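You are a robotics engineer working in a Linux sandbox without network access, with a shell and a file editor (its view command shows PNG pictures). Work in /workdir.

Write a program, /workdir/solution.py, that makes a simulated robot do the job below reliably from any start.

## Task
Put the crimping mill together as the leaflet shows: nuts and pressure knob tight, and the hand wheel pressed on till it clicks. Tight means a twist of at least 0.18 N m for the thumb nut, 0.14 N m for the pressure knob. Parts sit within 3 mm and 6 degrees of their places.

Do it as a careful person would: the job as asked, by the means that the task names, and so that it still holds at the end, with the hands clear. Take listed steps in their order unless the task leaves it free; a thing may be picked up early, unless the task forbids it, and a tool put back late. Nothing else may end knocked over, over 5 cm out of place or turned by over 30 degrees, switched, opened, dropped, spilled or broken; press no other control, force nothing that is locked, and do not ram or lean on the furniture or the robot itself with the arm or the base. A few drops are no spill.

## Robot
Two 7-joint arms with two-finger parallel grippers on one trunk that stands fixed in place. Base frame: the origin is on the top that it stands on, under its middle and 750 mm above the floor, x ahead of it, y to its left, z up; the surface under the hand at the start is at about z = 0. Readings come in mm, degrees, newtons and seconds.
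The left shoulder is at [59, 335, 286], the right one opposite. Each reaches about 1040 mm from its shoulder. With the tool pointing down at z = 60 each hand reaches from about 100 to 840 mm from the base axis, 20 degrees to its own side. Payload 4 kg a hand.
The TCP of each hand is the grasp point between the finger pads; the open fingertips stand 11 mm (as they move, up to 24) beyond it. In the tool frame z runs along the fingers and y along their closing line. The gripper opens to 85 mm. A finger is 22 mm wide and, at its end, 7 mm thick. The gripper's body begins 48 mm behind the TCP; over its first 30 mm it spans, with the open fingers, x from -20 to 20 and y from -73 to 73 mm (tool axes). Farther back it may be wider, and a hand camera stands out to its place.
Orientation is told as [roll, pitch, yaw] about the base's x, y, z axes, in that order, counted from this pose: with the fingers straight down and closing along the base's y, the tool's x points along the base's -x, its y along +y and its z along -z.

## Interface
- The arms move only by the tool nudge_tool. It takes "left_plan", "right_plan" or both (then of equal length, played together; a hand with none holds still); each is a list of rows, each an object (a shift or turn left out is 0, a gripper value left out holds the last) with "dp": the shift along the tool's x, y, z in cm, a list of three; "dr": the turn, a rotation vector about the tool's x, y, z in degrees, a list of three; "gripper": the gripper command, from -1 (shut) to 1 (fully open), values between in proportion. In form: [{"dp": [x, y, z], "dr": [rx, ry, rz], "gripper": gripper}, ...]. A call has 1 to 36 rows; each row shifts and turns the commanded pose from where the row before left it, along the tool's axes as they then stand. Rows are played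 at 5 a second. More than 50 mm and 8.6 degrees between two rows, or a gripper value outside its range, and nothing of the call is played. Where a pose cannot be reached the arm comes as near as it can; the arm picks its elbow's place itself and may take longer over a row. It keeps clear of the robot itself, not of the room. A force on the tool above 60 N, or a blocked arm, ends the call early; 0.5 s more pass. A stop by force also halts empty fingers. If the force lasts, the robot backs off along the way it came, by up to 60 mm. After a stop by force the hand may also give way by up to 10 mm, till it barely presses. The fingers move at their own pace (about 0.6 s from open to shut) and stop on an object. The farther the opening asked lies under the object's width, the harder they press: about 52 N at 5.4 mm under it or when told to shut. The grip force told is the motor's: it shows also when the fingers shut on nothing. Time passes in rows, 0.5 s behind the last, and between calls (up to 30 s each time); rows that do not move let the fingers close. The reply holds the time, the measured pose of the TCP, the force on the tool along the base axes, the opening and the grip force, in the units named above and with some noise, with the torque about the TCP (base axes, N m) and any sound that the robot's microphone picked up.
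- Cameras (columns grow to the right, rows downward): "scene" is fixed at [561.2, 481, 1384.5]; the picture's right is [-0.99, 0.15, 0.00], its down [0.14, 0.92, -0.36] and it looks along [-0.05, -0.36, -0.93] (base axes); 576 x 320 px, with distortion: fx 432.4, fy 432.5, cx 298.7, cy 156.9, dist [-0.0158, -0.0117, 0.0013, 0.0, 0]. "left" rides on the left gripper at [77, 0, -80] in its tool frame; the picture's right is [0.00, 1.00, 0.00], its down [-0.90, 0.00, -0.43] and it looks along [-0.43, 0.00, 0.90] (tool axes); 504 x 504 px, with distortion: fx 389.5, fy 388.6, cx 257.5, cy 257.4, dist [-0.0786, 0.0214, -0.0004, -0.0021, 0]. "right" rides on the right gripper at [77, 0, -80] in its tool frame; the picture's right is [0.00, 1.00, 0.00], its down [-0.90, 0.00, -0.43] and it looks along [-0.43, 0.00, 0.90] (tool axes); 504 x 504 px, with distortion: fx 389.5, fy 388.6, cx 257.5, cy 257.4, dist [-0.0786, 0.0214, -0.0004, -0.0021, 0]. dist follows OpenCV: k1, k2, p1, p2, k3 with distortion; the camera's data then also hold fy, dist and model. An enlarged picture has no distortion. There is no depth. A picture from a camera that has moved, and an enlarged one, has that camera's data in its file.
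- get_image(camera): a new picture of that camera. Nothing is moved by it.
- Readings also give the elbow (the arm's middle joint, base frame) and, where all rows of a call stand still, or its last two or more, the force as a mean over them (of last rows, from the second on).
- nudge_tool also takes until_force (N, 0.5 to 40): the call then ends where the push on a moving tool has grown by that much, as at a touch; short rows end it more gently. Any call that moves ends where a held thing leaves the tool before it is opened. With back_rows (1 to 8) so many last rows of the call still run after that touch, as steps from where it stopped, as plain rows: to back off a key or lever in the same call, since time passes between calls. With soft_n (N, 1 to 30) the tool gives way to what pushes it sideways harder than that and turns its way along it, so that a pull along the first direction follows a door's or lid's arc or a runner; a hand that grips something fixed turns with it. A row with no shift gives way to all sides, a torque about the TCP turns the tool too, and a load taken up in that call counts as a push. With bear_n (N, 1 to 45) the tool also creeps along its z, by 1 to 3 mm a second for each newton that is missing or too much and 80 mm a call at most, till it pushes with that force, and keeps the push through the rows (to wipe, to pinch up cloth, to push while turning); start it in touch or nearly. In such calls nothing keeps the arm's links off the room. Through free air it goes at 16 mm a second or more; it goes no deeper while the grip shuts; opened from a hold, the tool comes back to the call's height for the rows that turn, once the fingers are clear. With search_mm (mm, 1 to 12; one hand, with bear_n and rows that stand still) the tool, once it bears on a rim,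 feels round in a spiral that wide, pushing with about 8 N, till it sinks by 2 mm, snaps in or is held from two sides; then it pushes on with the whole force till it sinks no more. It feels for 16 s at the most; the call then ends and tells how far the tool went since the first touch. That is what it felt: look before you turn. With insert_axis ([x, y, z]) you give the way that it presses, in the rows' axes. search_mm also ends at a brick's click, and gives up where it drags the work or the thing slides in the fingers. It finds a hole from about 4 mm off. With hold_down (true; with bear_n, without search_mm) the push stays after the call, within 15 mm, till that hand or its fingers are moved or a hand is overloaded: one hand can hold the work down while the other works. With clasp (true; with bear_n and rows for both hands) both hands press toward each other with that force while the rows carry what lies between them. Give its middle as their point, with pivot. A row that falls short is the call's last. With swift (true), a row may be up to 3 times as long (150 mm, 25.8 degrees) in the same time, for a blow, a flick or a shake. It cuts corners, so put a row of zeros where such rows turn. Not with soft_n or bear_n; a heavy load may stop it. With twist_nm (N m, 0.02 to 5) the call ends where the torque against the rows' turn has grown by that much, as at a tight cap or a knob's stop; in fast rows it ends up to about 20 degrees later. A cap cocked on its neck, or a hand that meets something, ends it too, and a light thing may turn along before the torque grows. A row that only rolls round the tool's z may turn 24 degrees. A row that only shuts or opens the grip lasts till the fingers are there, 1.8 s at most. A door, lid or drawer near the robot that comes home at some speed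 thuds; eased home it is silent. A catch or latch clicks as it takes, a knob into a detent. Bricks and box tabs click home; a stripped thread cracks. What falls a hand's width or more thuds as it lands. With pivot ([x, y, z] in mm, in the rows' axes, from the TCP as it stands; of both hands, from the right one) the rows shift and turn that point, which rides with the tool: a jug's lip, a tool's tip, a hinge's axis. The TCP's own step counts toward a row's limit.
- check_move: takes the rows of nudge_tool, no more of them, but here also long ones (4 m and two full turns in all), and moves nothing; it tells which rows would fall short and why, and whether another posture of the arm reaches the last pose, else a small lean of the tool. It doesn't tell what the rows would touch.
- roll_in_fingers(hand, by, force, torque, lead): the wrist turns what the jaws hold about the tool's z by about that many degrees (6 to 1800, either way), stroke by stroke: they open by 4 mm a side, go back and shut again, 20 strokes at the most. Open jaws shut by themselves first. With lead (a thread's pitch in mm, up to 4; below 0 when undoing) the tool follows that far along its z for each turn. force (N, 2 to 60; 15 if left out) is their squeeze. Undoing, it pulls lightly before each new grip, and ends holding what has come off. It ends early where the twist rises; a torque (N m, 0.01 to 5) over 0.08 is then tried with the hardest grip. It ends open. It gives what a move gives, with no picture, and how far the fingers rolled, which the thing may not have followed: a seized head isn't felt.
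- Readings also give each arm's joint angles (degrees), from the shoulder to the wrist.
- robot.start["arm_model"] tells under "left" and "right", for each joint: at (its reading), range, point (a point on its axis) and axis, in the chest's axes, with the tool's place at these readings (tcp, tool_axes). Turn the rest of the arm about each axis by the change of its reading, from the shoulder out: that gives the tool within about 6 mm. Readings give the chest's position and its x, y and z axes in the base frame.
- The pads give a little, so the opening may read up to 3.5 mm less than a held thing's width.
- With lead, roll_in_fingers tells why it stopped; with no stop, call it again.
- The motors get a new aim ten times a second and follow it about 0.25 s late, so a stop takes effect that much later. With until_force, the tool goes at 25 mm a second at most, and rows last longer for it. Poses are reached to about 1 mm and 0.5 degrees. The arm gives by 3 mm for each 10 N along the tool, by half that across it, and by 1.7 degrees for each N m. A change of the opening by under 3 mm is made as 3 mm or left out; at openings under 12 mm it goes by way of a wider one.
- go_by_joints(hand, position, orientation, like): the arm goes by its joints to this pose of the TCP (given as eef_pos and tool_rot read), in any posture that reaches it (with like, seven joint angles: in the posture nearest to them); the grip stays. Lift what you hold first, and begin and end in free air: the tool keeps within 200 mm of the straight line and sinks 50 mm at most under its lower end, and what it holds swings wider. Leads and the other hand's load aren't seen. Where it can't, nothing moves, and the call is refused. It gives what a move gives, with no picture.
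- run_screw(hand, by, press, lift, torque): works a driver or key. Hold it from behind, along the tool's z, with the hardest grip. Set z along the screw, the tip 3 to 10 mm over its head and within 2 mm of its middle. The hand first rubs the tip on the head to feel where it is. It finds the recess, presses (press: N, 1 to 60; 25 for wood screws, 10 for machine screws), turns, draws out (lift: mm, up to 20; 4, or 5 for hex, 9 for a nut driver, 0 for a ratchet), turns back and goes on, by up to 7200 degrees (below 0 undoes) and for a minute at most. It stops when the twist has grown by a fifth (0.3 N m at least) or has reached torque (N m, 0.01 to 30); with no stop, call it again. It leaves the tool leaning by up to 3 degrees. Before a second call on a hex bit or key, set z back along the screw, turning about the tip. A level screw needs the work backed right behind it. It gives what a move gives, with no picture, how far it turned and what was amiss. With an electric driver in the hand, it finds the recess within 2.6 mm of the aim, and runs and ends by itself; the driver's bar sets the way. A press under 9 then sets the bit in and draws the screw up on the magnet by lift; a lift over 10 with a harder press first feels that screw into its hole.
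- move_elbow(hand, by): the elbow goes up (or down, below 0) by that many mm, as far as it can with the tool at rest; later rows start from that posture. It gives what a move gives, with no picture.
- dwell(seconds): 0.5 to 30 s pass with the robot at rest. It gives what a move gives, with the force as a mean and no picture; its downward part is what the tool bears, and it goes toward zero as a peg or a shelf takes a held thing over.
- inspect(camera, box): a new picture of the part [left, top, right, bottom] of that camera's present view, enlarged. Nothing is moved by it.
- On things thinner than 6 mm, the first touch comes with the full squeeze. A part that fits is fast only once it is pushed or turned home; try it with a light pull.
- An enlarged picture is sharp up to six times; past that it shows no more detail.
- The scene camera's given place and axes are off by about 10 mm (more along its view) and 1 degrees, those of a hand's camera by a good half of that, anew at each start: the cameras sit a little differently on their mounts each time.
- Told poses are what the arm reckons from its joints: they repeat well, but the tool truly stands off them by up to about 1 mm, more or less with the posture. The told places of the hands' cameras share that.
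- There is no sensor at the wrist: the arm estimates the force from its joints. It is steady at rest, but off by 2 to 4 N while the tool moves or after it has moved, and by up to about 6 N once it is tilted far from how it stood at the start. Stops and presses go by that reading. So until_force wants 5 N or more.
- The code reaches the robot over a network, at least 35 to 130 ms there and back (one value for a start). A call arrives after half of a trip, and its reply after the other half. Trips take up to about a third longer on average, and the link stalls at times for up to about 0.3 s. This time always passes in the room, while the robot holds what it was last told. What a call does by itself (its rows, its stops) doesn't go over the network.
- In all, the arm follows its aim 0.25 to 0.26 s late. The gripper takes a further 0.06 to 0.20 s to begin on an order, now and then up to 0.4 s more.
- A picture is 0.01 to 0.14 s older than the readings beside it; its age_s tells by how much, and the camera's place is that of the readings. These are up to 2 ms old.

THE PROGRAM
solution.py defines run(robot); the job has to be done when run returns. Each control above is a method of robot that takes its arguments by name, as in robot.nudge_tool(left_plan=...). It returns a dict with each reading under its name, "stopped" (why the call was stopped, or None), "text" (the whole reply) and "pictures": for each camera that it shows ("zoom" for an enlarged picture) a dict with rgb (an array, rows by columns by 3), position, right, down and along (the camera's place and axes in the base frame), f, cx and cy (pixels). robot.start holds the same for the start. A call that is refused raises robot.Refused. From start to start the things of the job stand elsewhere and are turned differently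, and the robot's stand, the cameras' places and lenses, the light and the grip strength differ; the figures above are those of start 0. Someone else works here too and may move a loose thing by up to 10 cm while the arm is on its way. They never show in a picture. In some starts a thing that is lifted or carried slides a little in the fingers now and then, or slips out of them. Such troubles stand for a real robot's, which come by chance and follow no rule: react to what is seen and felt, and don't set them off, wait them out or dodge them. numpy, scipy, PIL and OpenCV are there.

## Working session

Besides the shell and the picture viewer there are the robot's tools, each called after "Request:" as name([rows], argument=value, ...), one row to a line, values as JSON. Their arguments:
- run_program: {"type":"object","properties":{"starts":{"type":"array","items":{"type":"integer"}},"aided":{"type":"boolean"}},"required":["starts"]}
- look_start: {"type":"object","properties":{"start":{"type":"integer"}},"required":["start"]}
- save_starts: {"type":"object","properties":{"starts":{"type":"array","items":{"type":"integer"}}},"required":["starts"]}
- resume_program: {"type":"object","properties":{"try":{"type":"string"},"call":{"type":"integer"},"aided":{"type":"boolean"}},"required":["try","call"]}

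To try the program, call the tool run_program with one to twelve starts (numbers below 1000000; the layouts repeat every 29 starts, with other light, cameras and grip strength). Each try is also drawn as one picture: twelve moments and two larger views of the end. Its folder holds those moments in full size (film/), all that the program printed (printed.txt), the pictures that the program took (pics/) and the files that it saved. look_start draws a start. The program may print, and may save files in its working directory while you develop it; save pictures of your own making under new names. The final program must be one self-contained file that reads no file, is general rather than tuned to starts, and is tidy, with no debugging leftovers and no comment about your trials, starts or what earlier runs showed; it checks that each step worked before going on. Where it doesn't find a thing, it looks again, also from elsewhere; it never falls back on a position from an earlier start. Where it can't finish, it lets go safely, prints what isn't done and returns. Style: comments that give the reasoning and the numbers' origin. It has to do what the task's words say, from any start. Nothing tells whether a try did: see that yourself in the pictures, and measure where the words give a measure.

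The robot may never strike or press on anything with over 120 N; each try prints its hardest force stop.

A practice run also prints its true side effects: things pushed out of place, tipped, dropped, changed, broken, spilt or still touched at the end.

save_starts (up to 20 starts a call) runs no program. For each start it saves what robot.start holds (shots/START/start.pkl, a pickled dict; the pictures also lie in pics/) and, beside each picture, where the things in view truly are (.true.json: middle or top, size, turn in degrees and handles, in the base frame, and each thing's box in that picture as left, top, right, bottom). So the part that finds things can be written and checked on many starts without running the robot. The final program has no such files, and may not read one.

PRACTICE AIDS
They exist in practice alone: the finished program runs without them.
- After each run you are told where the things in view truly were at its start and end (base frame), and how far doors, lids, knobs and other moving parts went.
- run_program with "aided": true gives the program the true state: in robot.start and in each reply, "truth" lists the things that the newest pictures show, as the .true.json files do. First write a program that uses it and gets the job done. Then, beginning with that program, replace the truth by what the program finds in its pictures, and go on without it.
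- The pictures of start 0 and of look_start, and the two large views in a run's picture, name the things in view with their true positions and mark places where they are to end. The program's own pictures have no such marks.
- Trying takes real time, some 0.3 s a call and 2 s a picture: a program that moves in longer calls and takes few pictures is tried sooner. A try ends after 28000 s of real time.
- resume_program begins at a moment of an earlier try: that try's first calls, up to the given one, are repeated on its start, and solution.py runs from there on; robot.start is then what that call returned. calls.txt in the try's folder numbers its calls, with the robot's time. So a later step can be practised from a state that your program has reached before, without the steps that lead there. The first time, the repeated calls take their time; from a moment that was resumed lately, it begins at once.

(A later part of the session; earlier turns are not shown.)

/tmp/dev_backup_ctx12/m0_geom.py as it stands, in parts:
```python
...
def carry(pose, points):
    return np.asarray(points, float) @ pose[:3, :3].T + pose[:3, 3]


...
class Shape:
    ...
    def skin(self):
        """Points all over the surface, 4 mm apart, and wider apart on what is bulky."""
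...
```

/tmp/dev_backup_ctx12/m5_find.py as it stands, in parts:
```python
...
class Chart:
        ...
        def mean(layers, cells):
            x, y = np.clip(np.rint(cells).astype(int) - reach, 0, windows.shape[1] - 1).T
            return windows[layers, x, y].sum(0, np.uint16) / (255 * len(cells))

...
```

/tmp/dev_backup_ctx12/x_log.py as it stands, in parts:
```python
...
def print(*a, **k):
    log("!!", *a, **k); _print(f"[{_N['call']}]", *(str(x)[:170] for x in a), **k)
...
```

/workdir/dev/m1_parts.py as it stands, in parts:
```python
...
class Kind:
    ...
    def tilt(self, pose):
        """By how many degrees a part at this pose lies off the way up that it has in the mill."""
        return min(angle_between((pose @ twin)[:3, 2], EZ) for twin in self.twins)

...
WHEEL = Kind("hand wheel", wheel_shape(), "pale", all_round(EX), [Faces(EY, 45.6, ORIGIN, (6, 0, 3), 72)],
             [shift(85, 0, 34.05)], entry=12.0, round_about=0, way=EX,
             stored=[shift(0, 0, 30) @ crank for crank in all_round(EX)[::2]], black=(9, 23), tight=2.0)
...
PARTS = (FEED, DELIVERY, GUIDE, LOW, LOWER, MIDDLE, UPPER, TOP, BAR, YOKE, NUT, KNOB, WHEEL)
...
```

```bash
cd /workdir/dev; cat m3_arm.py
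```

```text
# ---------------------------------------------------------------- the arms
UPPER_ARM, FOREARM, WRIST = 421.0, 314.4, 309.5     # from the arm model; WRIST is from the wrist's middle to the TCP
FINGERS_DOWN = turn(EY, 180)
NOMINAL_MOUNT = shift(77, 0, -79.7) @ turn(EZ, 90) @ turn(EX, -25.49)
REST_JOINTS = [-36, 20, 0, 85, 0, 75, 0]    # the same for both arms, which are mirrored
ROW_TURN = 7.8      # degrees; a row may turn 8.6, and the first one also makes up for the arm's lag


class Trouble(Exception):
    """A step did not work; the text tells what was seen or felt."""


class Impasse(Trouble):
    """A trouble that beginning the step afresh would not mend."""


class Link:
    """The robot and its latest readings."""

    def __init__(self, robot):
        self.robot, self.readings, self.clicked = robot, dict(robot.start), False

    def call(self, control, **arguments):
        try:
            reply = getattr(self.robot, control)(**arguments)
        except self.robot.Refused as refusal:
            raise Trouble(f"{control} was refused: {refusal}") from refusal
        self.readings.update(reply)
        self.clicked |= "snap" in (reply.get("heard") or "")
        return reply


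@functools.cache
def pointing_down(*tilts):
    """Turns of the tool: straight down or tilted so much to eight sides, and each of these at all headings."""
    leans = [np.eye(4)] + [turn(turn(EZ, way)[:3, 0], tilt) for tilt in tilts for way in range(0, 360, 45)]
    return np.array([lean @ turn(EZ, yaw) @ FINGERS_DOWN for lean in leans for yaw in range(0, 360, 20)])


def wrist_of(poses):
    return poses[..., :3, 3] - WRIST * poses[..., :3, 2]


def dot(a, b):
    return (a * b).sum(-1)


def tilt_of(poses):
    return np.degrees(np.arccos(np.clip(-poses[..., 2, 2], -1, 1)))


def wrist_roll(poses, forearms):
    """The angle of the last joint: that of the tool's -y from the wrist's bending axis."""
    z, back = poses[..., :3, 2], -poses[..., :3, 1]
    hinge = unit(np.cross(forearms, z))
    return np.degrees(np.arctan2(dot(np.cross(hinge, back), z), dot(hinge, back)))


def beyond(value, easy, most):
    """A cost that is 0 as far as easy, 2 at most, and endless past it."""
    share = (value - easy) / (most - easy)
    return np.where(share > 1, np.inf, 2 * np.maximum(share, 0) ** 2)


class Hand:
    """One arm with its gripper and its camera."""

    def __init__(self, link, side):
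        self.link, self.side, self.outward = link, side, 1 if side == "left" else -1
        points = link.readings["arm_model"][side]["point"]
        self.shoulder = np.add(link.readings["chest position"], (*points[0][:2], points[1][2]))
        self.lens = link.readings["pictures"][side]
        self.mount = np.eye(4)      # by which the camera sits off its told pose
        self.offset = np.zeros(3)   # from the told TCP to the one that follows from the camera's steadier pose
        self.aim = self.pose        # the commanded pose, from which the rows count
        self.leaflet = None         # its pose, once it is known: nothing else stands as high as the upper arm goes
        self.load, self.faces = None, None      # the thing in the fingers, and by which faces they hold it
        self.taken = self.load_pose = None      # its pose in the tool's axes: as it was taken, and as last seen
        # At rest the hand stands 36 degrees to its own side, clear of all that the other one does.
        self.rest = shift(self.shoulder + (360, 265 * self.outward, 80)) @ turn(EZ, 180 + 36 * self.outward) @ FINGERS_DOWN

    def reading(self, name):
        return np.array(self.link.readings[f"{self.side}_{name}"], float)

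    @property
    def pose(self):
        pose = shift(self.reading("eef_pos") + self.offset)
        pose[:3, :3] = Rotation.from_euler("xyz", self.reading("tool_rot"), degrees=True).as_matrix()
        return pose @ FINGERS_DOWN

    @property
    def opening(self):
        return float(self.reading("width"))

    def outline(self):
        """Points all over the hand and what it holds, in the tool's axes."""
        points = hand_shape(round(self.opening)).skin
        return np.vstack([points, carry(self.load_pose, self.load.kind.shape.skin)]) if self.load else points

    # -------- reach
    def forearms(self, wrists):
        """The forearm's direction for each place of the wrist, with the elbow on top."""
        line = wrists - self.shoulder
        length = np.clip(np.linalg.norm(line, axis=-1, keepdims=True), 200, UPPER_ARM + FOREARM - 1)
        ahead = unit(line)
        along = (UPPER_ARM ** 2 - FOREARM ** 2 + length ** 2) / (2 * length)
        return unit((length - along) * ahead - np.sqrt(UPPER_ARM ** 2 - along ** 2) * unit(EZ - ahead[..., 2:] * ahead))

    def headroom(self, wrists):
        """By how much the arm clears the leaflet. It is 100 mm thick near the shoulder, and 120 farther out."""
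        if self.leaflet is None:
            return np.full(wrists.shape[:-1], np.inf)
        board, half = LEAFLET.shape.boxes[0]
        shoulder, elbows, wrists = (carry(inverse(self.leaflet @ board), points) for points in (
            self.shoulder, wrists - FOREARM * self.forearms(wrists), wrists))
        axis = [(shoulder + share * (elbows - shoulder), 50 if share < 0.4 else 60) for share in np.arange(0.15, 1, 0.07)]
        axis += [(elbows + share * (wrists - elbows), 60) for share in np.arange(0, 1, 0.15)]
        return np.min([np.linalg.norm(point - np.clip(point, -half, half), axis=-1) - radius for point, radius in axis], 0)

    def elbow_astray(self):
        wrist = wrist_of(self.pose)
        return np.linalg.norm(wrist - FOREARM * self.forearms(wrist) - self.reading("elbow"))

    def strain(self, poses):
        """What it costs to hold each pose; endless where a joint is at its end or the arm is too near something."""
        wrists = wrist_of(poses)
        forearms, z = self.forearms(wrists), poses[..., :3, 2]
        length = np.linalg.norm(wrists - self.shoulder, axis=-1)
        bend = np.degrees(np.arccos(np.clip(dot(forearms, z), -1, 1)))
        elbow_axis = unit(np.cross(EZ, wrists - self.shoulder))
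        twist = np.degrees(np.arccos(np.clip(dot(unit(np.cross(forearms, z)), elbow_axis), -1, 1)))
        across = -np.minimum(self.outward * wrists[..., 1], self.outward * poses[..., 1, 3])
        from_other_arm = np.min([np.linalg.norm((wrists + ahead * z - self.shoulder * (1, -1, 1))[..., :2], axis=-1)
                                 for ahead in (0, 210)], axis=0)
        # The elbow's range leaves 245 to 735 mm; the wrist bends by 117 degrees and rolls by 175. A straight wrist
        # is kept away from, since the joints before and behind it then spin.
        return (beyond(length, 670, 728) + beyond(-length, -320, -262) + beyond(bend, 95, 112) + beyond(-bend, -30, -12)
                + beyond(twist, 70, 115) + beyond(np.abs(wrist_roll(poses, forearms)), 125, 166)
                + beyond(across, 150, 340) + beyond(-from_other_arm, -240, -150) + beyond(-self.headroom(wrists), -50, -6))

    def can_screw(self, poses):
        """Whether the tool points straight down, with room left in the wrist for a thread's first half turn."""
        return (tilt_of(poses) < 2) & (wrist_roll(poses, self.forearms(wrist_of(poses))) < -10)

    def torque(self, poses, force):
        """What a force on the finger tips asks of the wrist's joints at most, in N m; they give 9."""
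        forearms, z = self.forearms(wrist_of(poses)), poses[..., :3, 2]
        moment = np.cross(z, force - 7 * EZ) * (WRIST + finger_tip(0)) / 1000       # the hand's weight acts like 7 N there
        return np.maximum(np.abs(dot(moment, forearms)), np.abs(dot(moment, unit(np.cross(forearms, z)))))

    def links(self, pose):
        """Points along the forearm and the wrist, with the tool at this pose."""
        wrist = wrist_of(pose)
        return np.vstack([np.linspace(wrist - FOREARM * self.forearms(wrist), wrist, 8),
                          np.linspace(wrist, wrist + 140 * pose[:3, 2], 4)])

    def way_to(self, goal, relief):
        """Poses from here to the goal, over all that stands between; the wrist rolls the way that its stop leaves open."""
        start = self.aim
        share = np.linspace(0, 1, 81)[:, None]
        wrists = wrist_of(start) + share * (wrist_of(goal) - wrist_of(start))
        line = wrists - self.shoulder
        least = min(290, *np.linalg.norm(line[[0, -1]], axis=1))
        flat = np.maximum(np.linalg.norm(line[:, :2], axis=1), np.sqrt(np.maximum(least ** 2 - line[:, 2] ** 2, 0)))
        wrists[:, :2] = self.shoulder[:2] + unit(line[:, :2]) * flat[:, None]
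        z = unit(start[:3, 2] + share * (goal[:3, 2] - start[:3, 2]))
        forearms = self.forearms(wrists)
        true_roll = wrist_roll(start, unit(wrist_of(start) - self.reading("elbow")))
        first = true_roll + wrap(wrist_roll(start, forearms[0]) - true_roll)
        rolls = first + share[:, 0] * (wrist_roll(goal, forearms[-1]) - first)
        poses = np.array([upright(np.cross(axis, forearm), axis, wrist + WRIST * axis) @ turn(EZ, roll)
                          for wrist, axis, forearm, roll in zip(wrists, z, forearms, rolls)])
        # Near its ends the way keeps 12 mm off everything, and between them, where the arm cuts corners, 30 mm.
        outline, tcps = self.outline(), poses[:, :3, 3]
        tight, wide = (np.array([relief.lift(carry(pose, outline), room) + room for pose in poses]) for room in (12, 30))
        from_ends = np.min([np.linalg.norm((tcps - tcps[end])[:, :2], axis=1) for end in (0, -1)], axis=0)
        heights = tcps[:, 2] + np.maximum(tight + (wide - tight) * np.clip(from_ends / 50 - 0.4, 0, 1), 0)
        for _ in range(400):    # pulls the way tight over what it has to clear
            heights[1:-1] = np.maximum(heights[1:-1], (heights[:-2] + heights[2:]) / 2)
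        poses[:, 2, 3] = heights
        kept = [poses[0]]
        for pose, following in zip(poses[1:], poses[2:]):
            distance, angle = apart(kept[-1], following)
            if distance > 35 or angle > ROW_TURN:
                kept.append(pose)
        way = [start]
        for pose in (*kept, poses[-1], goal):
            if max(apart(way[-1], pose)) > 0.01:
                way += steps_between(way[-1], pose, 36)
        return way[1:]

    # -------- motion
    def call(self, control, **arguments):
        """Works a control, and notices at once when the load has gone from the fingers."""
        reply = self.link.call(control, **arguments)
        if self.load and (self.opening < self.faces.width / 2 - 1.5 or "left the tool" in (reply.get("stopped") or "")):
            thing, self.load, self.aim = self.load, None, self.pose
            thing.pose, thing.lost = self.pose @ self.load_pose, True
            raise Trouble(f"the {thing.kind.name} has left the fingers")
        return reply

    def nudge(self, rows, **options):
        return self.call("nudge_tool", **{f"{self.side}_plan": rows}, **options)

    def follow(self, poses, **options):
        """Goes through the poses; returns why the robot stopped, or None."""
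        poses = list(poses)
        while poses:
            poses = steps_between(self.aim, poses[0], 40) + poses[1:]   # the arm may have fallen short of the last one
            part, poses = poses[:35], poses[35:]
            twists = [twist_of(inverse(a) @ b) for a, b in zip([self.aim, *part], part)]
            reply = self.nudge([{"dp": (t[:3] / 10).tolist(), "dr": t[3:].tolist()} for t in twists] + [{}], **options)
            # The joints stick anywhere within half a mm of their aim, so only what lasts of a miss is made up for.
            distance, angle = apart(part[-1], self.pose)
            trusted = distance < 1.5 and angle < 1 and not reply["stopped"]
            self.aim = part[-1] @ small_move(twist_of(inverse(part[-1]) @ self.pose) / 4) if trusted else self.pose
            if reply["stopped"]:
                return reply["stopped"]
        return None

    def glide(self, goal, stride=20.0, **options):
        """Goes straight to the goal in rows of stride mm at most; returns why the robot stopped, or None."""
        return self.follow(steps_between(self.aim, goal, stride), **options)

    def head_for(self, goal, relief):
        """Follows the way to the goal. Where the arm passes low over the leaflet, the elbow is raised every few rows."""
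        way = np.reshape(self.way_to(goal, relief), (-1, 4, 4))
        for n, leg in enumerate(np.split(way, np.flatnonzero(self.headroom(wrist_of(way)) < 40)[::5])):
            if n and self.elbow_astray() > 40:
                self.raise_elbow()
            stopped = self.follow(leg)
            if stopped:
                raise Trouble(f"the {self.side} hand was stopped on its way: {stopped}")

    def travel(self, goal, relief):
        """Goes to the goal through free air."""
        for _ in range(3):
            self.head_for(goal, relief)
            distance, angle = apart(self.pose, goal)
            arrived = distance < 3 and angle < 1.5
            # An elbow that has sunk to the side could touch what the way was planned over.
            if not arrived or self.elbow_astray() > (40 if self.headroom(wrist_of(goal)) < 60 else 120):
                self.raise_elbow()
            if arrived:
                return
        raise Trouble(f"the {self.side} hand stays {distance:.0f} mm and {angle:.0f} degrees short of its goal")

    def go_home(self, relief):
        """Goes to rest, and there into the posture that strain() reckons with: the shoulder faces the hand."""
        self.head_for(self.rest, relief)
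        short = apart(self.pose, self.rest)[0] > 10
        if short:       # a joint is at its end, so the tool gets there unturned, up first, before it swings round
            self.glide(shift(0, 0, max(0, self.rest[2, 3] - self.aim[2, 3])) @ self.aim, 35)
            self.glide(shift((self.rest - self.aim)[:3, 3]) @ self.aim, 35)
        if short or np.abs(self.reading("joint angles") - REST_JOINTS).max() > 60:
            self.link.call("go_by_joints", hand=self.side, position=self.rest[:3, 3].tolist(),
                           orientation=[0, 0, heading(-self.rest[:3, 0])], like=REST_JOINTS)
        self.raise_elbow()

    def push(self, step):
        """Moves the aim by a step (base axes) even though the tool can't follow, and reads the force at rest."""
        return self.nudge([{"dp": (step @ self.aim[:3, :3] / 10).tolist()}, {}, {}])

    def ease(self, way):
        """Takes back what the arm has been strained by, till less than 3 N push the tool this way."""
        for _ in range(8):
            force = self.reading("wrist_force") @ way
            if force < 3:
                break
            self.push(0.6 * force * way)    # arm and pads together give by 0.6 to 1 mm for each N
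        self.aim = self.pose

    def raise_elbow(self):
        self.call("move_elbow", hand=self.side, by=300)
        self.aim = self.pose

    def open_to(self, opening):
        self.nudge([{"gripper": float(np.clip(opening / 42.5 - 1, -1, 1))}])

    # -------- sight
    def look(self, point=None, field=None):
        """A picture of all that the camera sees, or enlarged on a field (mm) round a point."""
        size = np.array(self.lens["rgb"].shape[1::-1])
        middle, half = size / 2, size / 2
        if point is not None:
            local = carry(inverse(self.pose @ NOMINAL_MOUNT @ self.mount), point)
            slope = local[:2] / max(local[2], 1)
            bent = 1 + self.lens["dist"][0] * min(slope @ slope, 1)
            half = np.clip(self.lens["f"] * field / 2 / max(local[2], 1), size / 12, size / 2)
            middle = np.clip((self.lens["cx"], self.lens["cy"]) + self.lens["f"] * slope * bent, half, size - half)
        return self.picture(np.r_[middle - half, middle + half])

    def panorama(self):
        """All that the camera sees at twice the sharpness, joined from four enlarged quarters."""
        size = np.array(self.lens["rgb"].shape[1::-1])
        tiles = [self.picture(np.r_[corner, corner + 0.54 * size]) for corner in 0.46 * size * np.array(list(np.ndindex(2, 2)))]
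        focal, whole = 2 * self.lens["f"], tuple(2 * size + 40)
        centre, total, weights = np.array(whole) / 2, 0.0, 1e-6
        for tile in tiles:
            scale = focal / tile.focal
            move = np.c_[scale * np.eye(2), centre - scale * tile.centre]
            fade = np.outer(*(np.minimum(np.arange(n), np.arange(n)[::-1]) for n in tile.size[::-1])).astype(np.float32)
            weight = cv2.warpAffine(fade, move, whole)[..., None] + 1e-3 * cv2.warpAffine(
                np.ones_like(fade), move, whole, borderValue=1e-2)[..., None]
            total += weight * cv2.warpAffine(tile.rgb, move, whole, borderMode=cv2.BORDER_REPLICATE)
            weights += weight
        view = View(np.rint(total / weights).astype(np.uint8), focal, centre, tiles[0].camera, tiles[0].blockers)
        view.told = tiles[0].told
        return view

    def picture(self, box):
        picture = self.call("inspect", camera=self.side, box=[int(round(v)) for v in box])["pictures"]["zoom"]
        told = upright(picture["down"], picture["along"], picture["position"])
        tool = told @ inverse(NOMINAL_MOUNT)
        change = tool[:3, 3] - self.pose[:3, 3]
        self.offset, self.aim = self.offset + change, shift(change) @ self.aim
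        view = View(picture["rgb"], picture["f"], (picture["cx"], picture["cy"]), told @ self.mount,
                    [(hand_shape(round(self.opening), False), tool)])
        view.told, view.tool = told, tool
        return view


def steps_between(start, goal, stride):
    twist = twist_of(inverse(start) @ goal)
    count = int(np.ceil(max(np.linalg.norm(twist[:3]) / stride, np.linalg.norm(twist[3:]) / ROW_TURN, 1e-6)))
    return [start @ small_move(twist * (n + 1) / count) for n in range(count)]
```

```bash
cd /workdir/dev; export OMP_NUM_THREADS=1; cat > _t.py <<'E'
from dv import *
for k in PARTS:
    print(k.name,[ (round(k.tilt(r)), round(float(carry(r,k.shape.skin.mean(0))[2]),1)) for r in k.rests])
for r in WHEEL.rests: print(r[:3], 'crank', carry(r,[22,0,15]))
print(WHEEL.shape.skin.mean(0), WHEEL.middle)
E
python3 _t.py; grep -n "stored\|\.rests" m*.py | grep -v "^m1"; cat m5_find.py | sed -n 1,233p
```

```text
feed table [(0, 31.0), (74, 45.1), (74, 45.1), (77, 23.5), (77, 23.5), (180, 10.0)]
delivery table [(0, 31.0), (74, 45.1), (77, 23.5), (180, 10.0)]
paper guide [(0, 10.8), (90, 4.0), (90, 19.0), (180, 9.2)]
low bearing [(0, 5.7), (90, 14.0), (90, 9.4), (180, 6.6)]
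lower roller [(8, 14.7)]
middle bearing [(0, 13.7), (90, 14.0), (90, 9.4)]
upper roller [(8, 14.8)]
top bearing [(0, 9.4), (90, 14.0), (90, 9.4), (180, 8.6)]
pressure bar [(0, 3.9), (90, 13.8)]
yoke [(0, 4.0), (90, 28.0), (180, 4.0)]
thumb nut [(0, 8.0), (44, 10.4), (90, 13.1), (180, 6.3)]
pressure knob [(0, 22.4), (59, 15.1), (90, 17.2), (180, 11.5)]
hand wheel [(7, 28.1), (64, 13.6), (90, 10.5), (39, 17.1), (24, 17.7)]
[[ 1.   -0.    0.   -8.  ]
 [-0.    0.99  0.12  0.  ]
 [-0.   -0.12  0.99 22.63]] crank [14.    1.81 37.52]
[[ 0.44 -0.03  0.9  -3.48]
 [-0.03  1.    0.05  0.26]
 [-0.9  -0.05  0.43 15.28]] crank [19.59  0.33  1.99]
[[ 0.  0. -1. -0.]
 [ 0.  1.  0. -0.]
 [ 1. -0.  0.  6.]] crank [-15.  -0.  28.]
[[ 0.45  0.63  0.63 -3.61]
 [ 0.63  0.27 -0.73 -5.05]
 [-0.63  0.73 -0.28 21.47]] crank [15.78 -2.04  3.46]
[[ 0.48 -0.78  0.41 -3.83]
 [-0.78 -0.16  0.61  6.23]
 [-0.41 -0.61 -0.68 23.27]] crank [12.79 -1.81  4.08]
[4.54 0.   5.48] [8. 0. 0.]
m5_find.py:143:    resting = [shift(0, 0, floor) @ rest for rest in kind.rests] + kind.stored
m5_find.py:145:    tipped = [kind.laid(turn(turn(EZ, way)[:3, 0], 24) @ rest, max(floor, 4)) for rest in kind.rests
m6_room.py:282:        places = likely_places(views, kind, [shift(0, 0, 3) @ rest for rest in kind.rests] + kind.stored, centre, 250, others)
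m6_room.py:285:                rests = [shift(0, 0, floor) @ rest for rest in kind.rests]
m7_job.py:43:                 for spot in spots for yaw in range(0, kind.period(rest), 30)] for rest in kind.rests]
m7_job.py:64:        for rest, alike in zip(kind.rests, spots):
m7_job.py:80:        for rest, alike in zip(kind.rests, spots):
# ---------------------------------------------------------------- searching pictures
def between(value, low, high, slack):
    """1 from low to high, falling to 0 within the slack."""
    return np.clip(1 + np.minimum(value - low, high - value) / slack, 0, 1)


def likeness(view, rgb, colour):
    """How well pixels of a view fit a colour, 0 to 1."""
    hue, chroma, light = cv2.split(cv2.cvtColor(rgb.astype(np.float32) / view.white, cv2.COLOR_RGB2HSV))
    hues, chromas, lights = COLOURS[colour]
    fits = between(chroma, *chromas, 0.1) * between(light, *lights, 0.12)
    return fits * between(wrap(hue - np.mean(hues)), -np.ptp(hues) / 2, np.ptp(hues) / 2, 8) if hues else fits


# Hue in degrees, saturation and brightness, as measured in pictures that were scaled to make the table white.
COLOURS = {"crimson": ((332, 350), (0.33, 0.9), (0.2, 2)), "red": ((357, 372), (0.4, 1), (0.3, 2)),
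           "brass": ((36, 56), (0.5, 1), (0.15, 2)), "teal": ((175, 195), (0.18, 0.5), (0.4, 2)),
           "blue": ((200, 225), (0.3, 1), (0.1, 2)), "black": (None, (0, 0.3), (0, 0.48)),
           "pale": (None, (0, 0.08), (0.72, 2)), "steel": (None, (0, 0.12), (0.4, 2)),
           "cream": (None, (0, 0.17), (0.68, 2)), "grey": ((200, 260), (0.04, 0.15), (0.55, 0.88))}
DIRECTIONS = 12   # into so many directions the edges are sorted


class Chart:
    """A view redrawn on a level plane: a layer of edges for each direction, and one for each of some colours."""

    def __init__(self, view, centre, half, height, cell, colours, uncovered):
        self.eye, self.height, self.cell = view.camera[:3, 3], height, cell
        self.corner, size = np.array(centre[:2]) - half, int(2 * half / cell) + 1
        x, y = self.corner[:, None, None] + cell * np.mgrid[:size, :size]
        pixels = view.project(np.dstack([x, y, np.full(x.shape, height)])).astype(np.float32)
        coarse = cell * view.scale_at((*centre[:2], height))
        level = int(np.clip(np.log2(coarse * 1.1), 0, 3))
        flat = cv2.remap(view.level(level), pixels, None, cv2.INTER_LINEAR, borderMode=cv2.BORDER_REPLICATE)
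        along_x, along_y = (cv2.Sobel(flat, -1, *order, scale=1 / 8) for order in ((0, 1), (1, 0)))
        doubled = ((along_x + 1j * along_y) ** 2).sum(2)
        strength, across = np.sqrt(np.abs(doubled)).astype(np.float32), np.angle(doubled) / 2
        step = np.dstack([np.sin(across), np.cos(across)]).astype(np.float32)
        grid = np.dstack(np.mgrid[:size, :size][::-1]).astype(np.float32)
        crest = np.all([strength >= 0.9 * cv2.remap(strength, grid + side * step, None, cv2.INTER_LINEAR) for side in SIDES], 0)
        inside = ((pixels > 2) & (pixels < view.size - 2)).all(2)
        sure = np.sqrt(np.clip((strength - FAINT) / (PLAIN - FAINT), 0, 1)) * crest * inside
        layers = []
        for direction in np.arange(DIRECTIONS) * np.pi / DIRECTIONS:
            edges = (sure * np.maximum(np.cos(2 * (across - direction)), 0) ** 3).astype(np.float32)
            layers.append(np.maximum(edges, 0.7 * cv2.dilate(edges, np.ones((3, 3)))))
        rgb = cv2.remap(view.rgb, pixels, None, cv2.INTER_LINEAR)
        free = inside * cv2.remap(uncovered, pixels, None, cv2.INTER_NEAREST)
        self.layer_of = {colour: DIRECTIONS + n for n, colour in enumerate(colours)}
        self.layers = (255 * np.array(layers + [likeness(view, rgb, colour) * free for colour in colours])).astype(np.uint8)

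    def cells(self, points):
        """Where points of the room show on the chart, in cells."""
        on_plane = self.eye + (points - self.eye) * (self.height - self.eye[2]) / (points[:, 2:] - self.eye[2])
        return (on_plane[:, :2] - self.corner) / self.cell

    def tinted_near(self, place, cells):
        low, high = (np.clip((place - self.corner) / self.cell + side * cells, 0, None).astype(int) for side in SIDES)
        return (self.layers[DIRECTIONS:, low[0]:high[0], low[1]:high[1]] > 128).sum((1, 2)).min() > 20

    def scores(self, kind, pose, reach):
        """How well a thing matches at each shift of up to reach cells from the pose."""
        eye = carry(inverse(pose), self.eye)
        points, tangents, _ = kind.shape.sketch(eye)
        cells = self.cells(carry(pose, points))
        along = self.cells(carry(pose, points + tangents)) - cells
        directions = np.rint(np.arctan2(along[:, 0], -along[:, 1]) * DIRECTIONS / np.pi).astype(int) % DIRECTIONS
        windows = np.lib.stride_tricks.sliding_window_view(self.layers, (2 * reach + 1,) * 2, axis=(1, 2))

        def mean(layers, cells):
            x, y = np.clip(np.rint(cells).astype(int) - reach, 0, windows.shape[1] - 1).T
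            return windows[layers, x, y].sum(0, np.uint16) / (255 * len(cells))

        tints = [mean(self.layer_of[colour], self.cells(carry(pose, patch))) for colour, patch in kind.patches(eye)]
        return mean(directions, cells) * np.prod(0.2 + 0.8 * np.array(tints), axis=0) ** (1 / len(tints))


def search(view, kind, rests, centre, reach, count=1, allowed=None, others=(), fineness=40):
    """The best poses of a thing whose middle lies within reach mm of the centre: [(score, pose)].

    rests are the ways that it may lie, as poses over the origin; each is tried at all headings.
    """
    if not rests:
        return []
    cell = max(1.0, kind.radius / fineness)
    height = np.mean([carry(rest, kind.middle)[2] for rest in rests])
    uncovered = view.uncovered(others, min(carry(rest, kind.shape.skin)[:, 2].min() for rest in rests))
    colours = {kind.colour, *["black"] * any(kind.black)}
    chart = Chart(view, centre, reach + 1.8 * kind.radius + 10, height, cell, colours, uncovered)
    # A template holds only as far as the parallax of the thing's height stays within a cell or two.
    span = min(reach, 2 * cell * (chart.eye[2] - height) / max(height, 15))
    steps = np.linspace(-1, 1, 2 * int(np.ceil(reach / span)) + 1)[1::2] * reach
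    span = int(np.ceil(reach / len(steps) / cell))
    found = []
    for x, y in itertools.product(centre[0] + steps, centre[1] + steps):
        if not chart.tinted_near((x, y), span + kind.radius / cell):
            continue
        for rest in rests:
            period = kind.period(rest)
            for yaw in np.linspace(0, period, max(1, int(np.radians(period) * kind.radius / (2.5 * cell))), endpoint=False):
                pose = shift(x, y, 0) @ turn(EZ, yaw) @ rest
                if allowed and not allowed(pose):
                    continue
                scores = chart.scores(kind, pose, span)
                best = np.unravel_index(scores.argmax(), scores.shape)
                found.append((scores[best], shift(*(np.array(best) - span) * cell, 0) @ pose))
    kept = []
    for score, pose in sorted(found, key=lambda entry: -entry[0]):
        if all(kind.unlike(pose, other) for _, other in kept):
            kept.append((score, pose))
            if len(kept) == count:
                break
    return kept


def recognise(views, kind, rests, centre, reach, spread, allowed=None, others=()):
    """The best Fit of a large thing near the centre, from the two likeliest poses in the first view."""
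    return max((settle(kind.shape, pose, views, max(3, kind.radius / 20), spread, others)
                for _, pose in search(views[0], kind, rests, centre, reach, 2, allowed, others)),
               key=lambda fit: fit.support, default=Fit(shift(*centre[:2], 0)))


def merit(fit, kind, views, others, whole=True):
    """How surely a fit shows this kind of thing, 0 to 1: by its edges, its colours, and whether it is in view as a whole."""
    tints, in_view = {}, []
    for view in views:
        for colour, patch in kind.patches(carry(inverse(fit.pose), view.camera[:3, 3])):
            points = carry(fit.pose, patch)
            seen = view.shows(points, others)
            in_view += list(seen)
            if seen.any():
                x, y = view.project(points[seen]).astype(int).T
                tints.setdefault(colour, []).extend(likeness(view, view.rgb[y, x][None], colour)[0])
    tint = min((np.mean(shares) for shares in tints.values()), default=0)
    return fit.support * min(1.0, 0.4 + tint) * min(1.0, 0.4 + np.mean(in_view) + (not whole))


def read_part(views, kind, place, floor, others, known=()):
    """How a part lies that shows within 8 mm of the place, on a floor of this height: (merit, pose).

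    known are further poses that it may have.
    """
    resting = [shift(0, 0, floor) @ rest for rest in kind.rests] + kind.stored
    # A small part may lie tipped on a tray's rim, by up to 30 degrees.
    tipped = [kind.laid(turn(turn(EZ, way)[:3, 0], 24) @ rest, max(floor, 4)) for rest in kind.rests
              for way in range(0, 360, 45) if kind.radius < 25]
    starts = []
    for view in views:
        likely = search(view, kind, resting, place, 8, 3, None, others)
        likely += search(view, kind, resting[:1], place, 8, 1, None, others)
        starts += [(start, (4, 4, 0.7, 0.7, 0.7, 6), 1.0) for _, start in likely]
        likely = likely[:2] + search(view, kind, tipped, place, 8, 3, None, others)
        starts += [(start, (4, 4, 4, 6, 6, 6), 0.95) for _, start in likely]
    starts += [(start, (4, 4, 4, 6, 6, 6), 0.95) for start in known]

    def reading(start, spread, odds, matcher=fit_edges):
        prior = information_about(inverse(start) @ shift(carry(start, kind.middle)), spread)
        fit = matcher(kind.shape, start, views, max(3, kind.radius / 20), prior, others)
        # An underside has fewer edges to miss, so it needs better support to be believed; so does what reaches into the floor.
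        odds *= 1 if kind.tilt(fit.pose) < 37 else 0.92
        odds *= np.interp(floor - carry(fit.pose, kind.shape.skin)[:, 2].min(), (2.5, 5), (1, 0.8))
        return merit(fit, kind, views, others) * odds, fit.pose

    if not starts:
        return 0.0, None
    best = max(starts, key=lambda entry: reading(*entry)[0])
    return max(reading(*best), reading(*best, settle), key=lambda entry: entry[0])


def likely_places(views, kind, rests, centre, reach, others):
    """Up to three places within reach mm of the centre where the views seem to show such a part."""
    found = []
    for view in views:
        starts = []
        for _, pose in search(view, kind, rests, centre, reach, 40, None, others):
            if len(starts) < 6 and all(np.linalg.norm(pose[:3, 3] - other[:3, 3]) > 15 for other in starts):
                starts.append(pose)
        fits = [fit_edges(kind.shape, start, views, max(3, kind.radius / 20), (4, 4, 4, 6, 6, 6), others) for start in starts]
        found += [(merit(fit, kind, views, others), carry(fit.pose, kind.middle)) for fit in fits]
    places = []
    for _, middle in sorted(found, key=lambda entry: -entry[0]):
        if len(places) < 3 and all(np.linalg.norm(middle - place) > 10 for place in places):
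            places.append(middle)
    return places


def read_tumbled(views, kind, centre, reach, others):
    """How a part lies that has fallen within reach mm of the centre, and may lean on anything there: (merit, pose)."""
    ways, rough, fits = [shift(0, 0, BASE_TOP) @ way for way in kind.attitudes], max(4, kind.radius / 9), []

    def loose(start):
        return information_about(inverse(start) @ shift(carry(start, kind.middle)), (8, 8, 8, 10, 10, 10))

    for view in views:
        for _, pose in search(view, kind, ways, centre, reach, 40, None, others, fineness=20):
            # One view leaves open how far off it is, so it is tried at several heights along the sight.
            sight = view.camera[:3, 3] - carry(pose, kind.middle)
            for start in (shift(sight * height / sight[2]) @ pose for height in (-14, -4, 6, 19, 33)):
                fit = fit_edges(kind.shape, start, views, rough, loose(start), others)
                fits.append((merit(fit, kind, views, others), fit.pose))
    best = [settle(kind.shape, pose, views, rough, loose(pose), others) for _, pose in sorted(fits, key=lambda fit: -fit[0])[:4]]
    return max(((merit(fit, kind, views, others), fit.pose) for fit in best), key=lambda entry: entry[0], default=(0.0, None))


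def marks_in(views):
    """The places in the room of the marks that both views show."""
    found = [cv2.SIFT_create(contrastThreshold=0.02).detectAndCompute(cv2.cvtColor(view.rgb, cv2.COLOR_RGB2GRAY), None)
             for view in views]
    pairs = cv2.BFMatcher(crossCheck=True).match(found[0][1], found[1][1]) if all(len(marks) for marks, _ in found) else []
    if not pairs:
        return np.zeros((0, 3))
    a = unit(views[0].ray([found[0][0][pair.queryIdx].pt for pair in pairs]))
    b = unit(views[1].ray([found[1][0][pair.trainIdx].pt for pair in pairs]))
    base, square = views[1].camera[:3, 3] - views[0].camera[:3, 3], np.cross(a, b)
    points = views[0].camera[:3, 3] + a * (dot(np.cross(base, b), square) / (dot(square, square) + 1e-9))[:, None]
    return points[np.abs(unit(square) @ base) < 3]


def leaflet_in(views):
    """The leaflet's pose from the printed marks that lie in a plane of its lean, or None if they are too few."""
    points = marks_in(views)
    points = points[(points[:, 2] > 8) & (points[:, 2] < TALLEST)]
    most, best = 25, None
    for yaw in range(360):
        local = carry(turn(EZ, -yaw), points)
        foot = local[:, 1] - local[:, 2] / np.tan(np.radians(LEAFLET_LEAN))
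        agree = np.abs(foot - foot[:, None]) < 4
        if agree.sum(1).max(initial=0) > most:
            on = agree[agree.sum(1).argmax()]
            most, best = on.sum(), turn(EZ, yaw) @ shift(np.percentile(local[on, 0], (1, 99)).mean(), foot[on].mean(), 0)
    return best
```

```bash
cd /workdir/dev; export OMP_NUM_THREADS=1; sed -n '/^class Shape/,/^class View/p' m0_geom.py | head -130; ls /workdir/runs | tail -30
```

```text
class Shape:
    """A thing as the program knows it: edges to match in pictures, and boxes and rods that hide and block."""

    def __init__(self, spacing=2.0, rough=0.2, backdrop=False, fillet=0.0):
        """spacing is that of the edge points, and rough how far the true edges stray from them (mm), as on a knurl.

        A backdrop is a thing in whose outline others are to be sought. fillet is the radius of its boxes' edges.
        """
        self.spacing, self.rough, self.backdrop, self.fillet = spacing, rough, backdrop, fillet
        self.points, self.tangents, self.sunk = np.zeros((0, 3)), np.zeros((0, 3)), np.zeros(0)
        self.boxes, self.rods, self.outlined = [], [], []

    def add_edge(self, points, tangents, sunk=0.0):
        """sunk is the depth of an edge that lies in a hollow which the boxes leave out."""
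        self.points, self.tangents = np.vstack([self.points, points]), np.vstack([self.tangents, tangents])
        self.sunk = np.r_[self.sunk, np.full(len(points), sunk)]

    def line(self, a, b, sunk=0.0):
        a, b = np.array(a, float), np.array(b, float)
        count = max(1, int(np.linalg.norm(b - a) / self.spacing))
        at = (np.arange(count)[:, None] + 0.5) / count
        self.add_edge(a + (b - a) * at, np.tile(unit(b - a), (count, 1)), sunk)

    def rectangle(self, x0, x1, y0, y1, z, sunk=0.0):
        corners = [(x0, y0, z), (x1, y0, z), (x1, y1, z), (x0, y1, z)]
        for a, b in zip(corners, corners[1:] + corners[:1]):
            self.line(a, b, sunk)

    def slot(self, x, y, z, half_width, half_length, chamfer):
        """A slot along y in a top face: the outer and the inner edge of its chamfer."""
        for wider in (0, chamfer):
            self.rectangle(x - half_width - wider, x + half_width + wider, y - half_length - wider,
                           y + half_length + wider, z - chamfer + wider, chamfer - wider)

    def arc(self, centre, axis, radius, first=0, last=360, least=4):
        """Part of a circle round a coordinate axis (0, 1 or 2); angles count from the next axis."""
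        u, v = np.eye(3)[(axis + 1) % 3], np.eye(3)[(axis + 2) % 3]
        count = max(least, int(np.radians(last - first) * radius / self.spacing))
        at = np.radians(first + (last - first) * (np.arange(count)[:, None] + 0.5) / count)
        self.add_edge(centre + radius * (np.cos(at) * u + np.sin(at) * v), np.cos(at) * v - np.sin(at) * u)

    def box(self, x0, x1, y0, y1, z0, z1, edges=True):
        low, high = np.minimum((x0, y0, z0), (x1, y1, z1)), np.maximum((x0, y0, z0), (x1, y1, z1))
        self.boxes.append((shift((low + high) / 2), (high - low) / 2))
        if edges:
            self.rectangle(x0, x1, y0, y1, z0)
            self.rectangle(x0, x1, y0, y1, z1)
            for x, y in itertools.product((x0, x1), (y0, y1)):
                self.line((x, y, z0), (x, y, z1))

    def rod(self, centre, axis, first, last, radius, rims=(1, 1), outline=True):
        """A cylinder along a coordinate axis, from centre + first to centre + last."""
        along = np.eye(3)[axis]
        entry = (shift(centre + along * (first + last) / 2) @ swing(EZ, along), radius, abs(last - first) / 2)
        self.rods.append(entry)
        if outline:
            self.outlined.append(entry)
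        for end, wanted in zip((first, last), rims):
            if wanted:
                self.arc(centre + along * end, axis, radius)

    def include(self, other, pose):
        """Adds another shape, which stands at this pose."""
        self.add_edge(carry(pose, other.points), other.tangents @ pose[:3, :3].T, other.sunk)
        for mine, its in ((self.boxes, other.boxes), (self.rods, other.rods), (self.outlined, other.outlined)):
            mine += [(pose @ place, *sizes) for place, *sizes in its]

    def edges_from(self, eye):
        """The edge points that this eye sees and their tangents, with the outlines that the rods have from there."""
        points, tangents = [self.points], [self.tangents]
        for pose, radius, half in self.outlined:
            local = carry(inverse(pose), eye)
            reach = np.hypot(*local[:2])
            if reach > 1.5 * radius:
                count = max(2, int(2 * half / self.spacing))
                z = ((np.arange(count) + 0.5) / count * 2 - 1) * half
                for side in (-1, 1):
                    at = np.arctan2(local[1], local[0]) + side * np.arccos(radius / reach)
                    touch = np.tile((radius * np.cos(at), radius * np.sin(at)), (count, 1))
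                    points.append(carry(pose, np.c_[touch, z]))
                    tangents.append(np.tile(pose[:3, 2], (count, 1)))
        points, tangents = np.vstack(points), np.vstack(tangents)
        probes = points.copy()
        probes[:len(self.sunk), 2] += self.sunk
        seen = (self.entry(eye, probes, -0.15) >= 1) & (np.abs((unit(points - eye) * tangents).sum(1)) < 0.97)
        if self.fillet:
            # A rounded edge shows up to 0.41 radii inside the sharp one; an outline, less so as a face comes edge on.
            outward, across = self.diagonals, unit(np.cross(tangents, points - eye))
            facing = np.abs((outward * across).sum(1, keepdims=True))
            points = points - self.fillet * outward * (2 ** 0.5 - 1 / np.where(facing > 0.5 ** 0.5, facing, 1))
        return points[seen], tangents[seen]

    def entry(self, eye, points, margin):
        """Where the ray from the eye (0) through each point (1) enters the shape, grown by the margin; inf for a miss."""
        first = np.full(len(points), np.inf)
        with np.errstate(divide="ignore", invalid="ignore"):
            for pose, half in self.boxes:
                start, ray = (eye - pose[:3, 3]) @ pose[:3, :3], pose[:3, :3].T @ (points - eye).T
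                t0, t1 = (-half - margin - start)[:, None] / ray, (half + margin - start)[:, None] / ray
                enter, leave = np.minimum(t0, t1).max(0), np.maximum(t0, t1).min(0)
                first = np.where((enter < leave) & (leave > 0) & (enter < first), enter, first)
            for pose, radius, half in self.rods:
                start, ray = (eye - pose[:3, 3]) @ pose[:3, :3], (points - eye) @ pose[:3, :3]
                a, b = (ray[:, :2] ** 2).sum(1), ray[:, :2] @ start[:2]
                root = np.sqrt(b * b - a * (start[:2] @ start[:2] - (radius + margin) ** 2))
                t0, t1 = (-half - margin - start[2]) / ray[:, 2], (half + margin - start[2]) / ray[:, 2]
                enter = np.maximum((-b - root) / a, np.minimum(t0, t1))
                leave = np.minimum((-b + root) / a, np.maximum(t0, t1))
                first = np.where((enter < leave) & (leave > 0) & (enter < first), enter, first)
        return first

    def sketch(self, eye):
        """A thinned-out look from the eye's side: 100 edge points, their tangents, and 60 points on the faces."""
        return self.sketch_from(tuple(np.rint(unit(eye - self.middle) * 8)))

    @functools.cache
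    def sketch_from(self, direction):
        eye = self.middle + 20 * self.radius * unit(direction)
        points, tangents = self.edges_from(eye)
        # Edges of a rare direction get more than their share, else any long line would match a long part.
        axes = np.abs(tangents).argmax(1)
        shares = np.cumsum(np.bincount(axes)[axes] ** -0.5)
        some = np.searchsorted(shares, (np.arange(100) + 0.5) / 100 * shares[-1])
        faces = self.skin[self.entry(eye, self.skin, -0.15) >= 1]
        return points[some], tangents[some], faces[np.linspace(0, len(faces) - 1, 60).astype(int)]

    def skin(self):
        """Points all over the surface, 4 mm apart, and wider apart on what is bulky."""
        def spread(half, step):
029_start60
029_start62
029_start64
029_start68
029_start73
029_start74
029_start77
029_start80
030_start109
030_start111
030_start113
030_start88
030_start90
030_start92
030_start93
030_start94
030_start97
031_start90
032_start120
032_start121
032_start122
032_start124
032_start125
032_start127
032_start128
032_start129
032_start130
032_start133
032_start134
032_start136
```

```bash
cd /workdir/dev; export OMP_NUM_THREADS=1; time python3 t8.py
```

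```text
17 front  131  crank0 -0.00 PARK l 11.0 tilt 29 lean 26 crank 1.00 | press l 0.6 lean 20 aside 30 tq 7.3 strain 0.2 hold strain 0.0 (2s)
14 front  142  crank0 0.00 seat l 3.6 tilt 18 lean 31 crank -0.71 | press l -0.1 lean 20 aside 30 tq 6.0 strain 0.0 hold strain 0.0 (1s)
 9 front  105  crank0 -0.00 seat r 5.3 tilt 18 lean 31 crank 0.71 | press l 1.0 lean 20 aside 0 tq 6.0 strain 0.3 hold strain 0.0 (2s)
 8 front -146* crank0 0.00 seat l 3.3 tilt 21 lean 33 crank -0.71 | press r -0.1 lean 20 aside 20 tq 6.1 strain 0.1 hold strain 0.0 (2s)
 6 front -128* crank0 0.00 PARK l 6.2 tilt 0 lean 7 crank 1.00 | press r 0.2 lean 28 aside -10 tq 7.1 strain 0.0 hold strain 0.0 (2s)
 5 front   40  crank0 0.00 seat l 2.9 tilt 18 lean 31 crank -0.71 | press l 3.5 lean 20 aside -10 tq 9.7 strain 0.0 hold strain 0.1 (2s)
 4 front  136* crank0 0.00 seat r 4.8 tilt 18 lean 31 crank 0.71 | press l -0.1 lean 20 aside -20 tq 6.1 strain 0.0 hold strain 0.0 (2s)
10 front -138* crank0 -0.00 seat l 3.0 tilt 18 lean 31 crank -0.71 | press r 0.6 lean 20 aside 20 tq 5.2 strain 0.6 hold strain 0.0 (2s)
 7 front -122  crank0 -0.00 PARK l 8.6 tilt 33 lean 7 crank 1.00 | press r -0.1 lean 20 aside -20 tq 7.1 strain 0.0 hold strain 0.0 (1s)
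 3 front   67  crank0 0.00 PARK l 6.5 tilt 0 lean 7 crank 1.00 | press l -0.1 lean 60 aside -0 tq 6.3 strain 0.1 hold strain 0.0 (2s)
 1 front  100  crank0 -0.00 PARK l 6.7 tilt 15 lean 7 crank 1.00 | press l -0.2 lean 28 aside 10 tq 6.7 strain 0.0 hold strain 0.0 (2s)
26 front -134  crank0 -0.00 PARK r 6.7 tilt 5 lean 9 crank 1.00 | press r 0.2 lean 20 aside -30 tq 8.0 strain 0.0 hold strain 0.0 (2s)
24 front    5  crank0 -0.00 seat l 4.0 tilt 19 lean 31 crank 0.71 | press l 4.3 lean 20 aside -40 tq 12.6 strain 0.1 hold strain 0.0 (2s)
22 front   48  crank0 0.00 seat l 3.7 tilt 18 lean 31 crank -0.71 | press l 2.1 lean 44 aside 0 tq 8.9 strain 0.1 hold strain 0.0 (2s)
19 front   93* crank0 -0.50 seat r 5.2 tilt 10 lean 31 crank -0.87 | press l -0.2 lean 20 aside -0 tq 6.2 strain 0.0 hold strain 0.0 (2s)
16 front   -5* crank0 -0.00 seat r 4.9 tilt 18 lean 31 crank 0.71 | press l 4.9 lean 20 aside -40 tq 13.1 strain 0.0 hold strain 0.0 (2s)
15 front -146* crank0 -0.00 seat l 4.0 tilt 21 lean 33 crank -0.71 | press r -0.1 lean 20 aside 20 tq 6.2 strain 0.0 hold strain 0.0 (2s)
 2 front -160  crank0 -0.02 seat r 4.4 tilt 19 lean 31 crank 0.71 | press l 1.1 lean 28 aside 0 tq 7.3 strain 0.0 hold strain 0.0 (2s)
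 0 front  158* crank0 0.00 seat r 4.6 tilt 18 lean 31 crank 0.71 | press l -0.1 lean 36 aside -20 tq 6.8 strain 0.0 hold strain 0.0 (2s)
real	3m54.459s
user	3m51.700s
sys	0m0.632s
```

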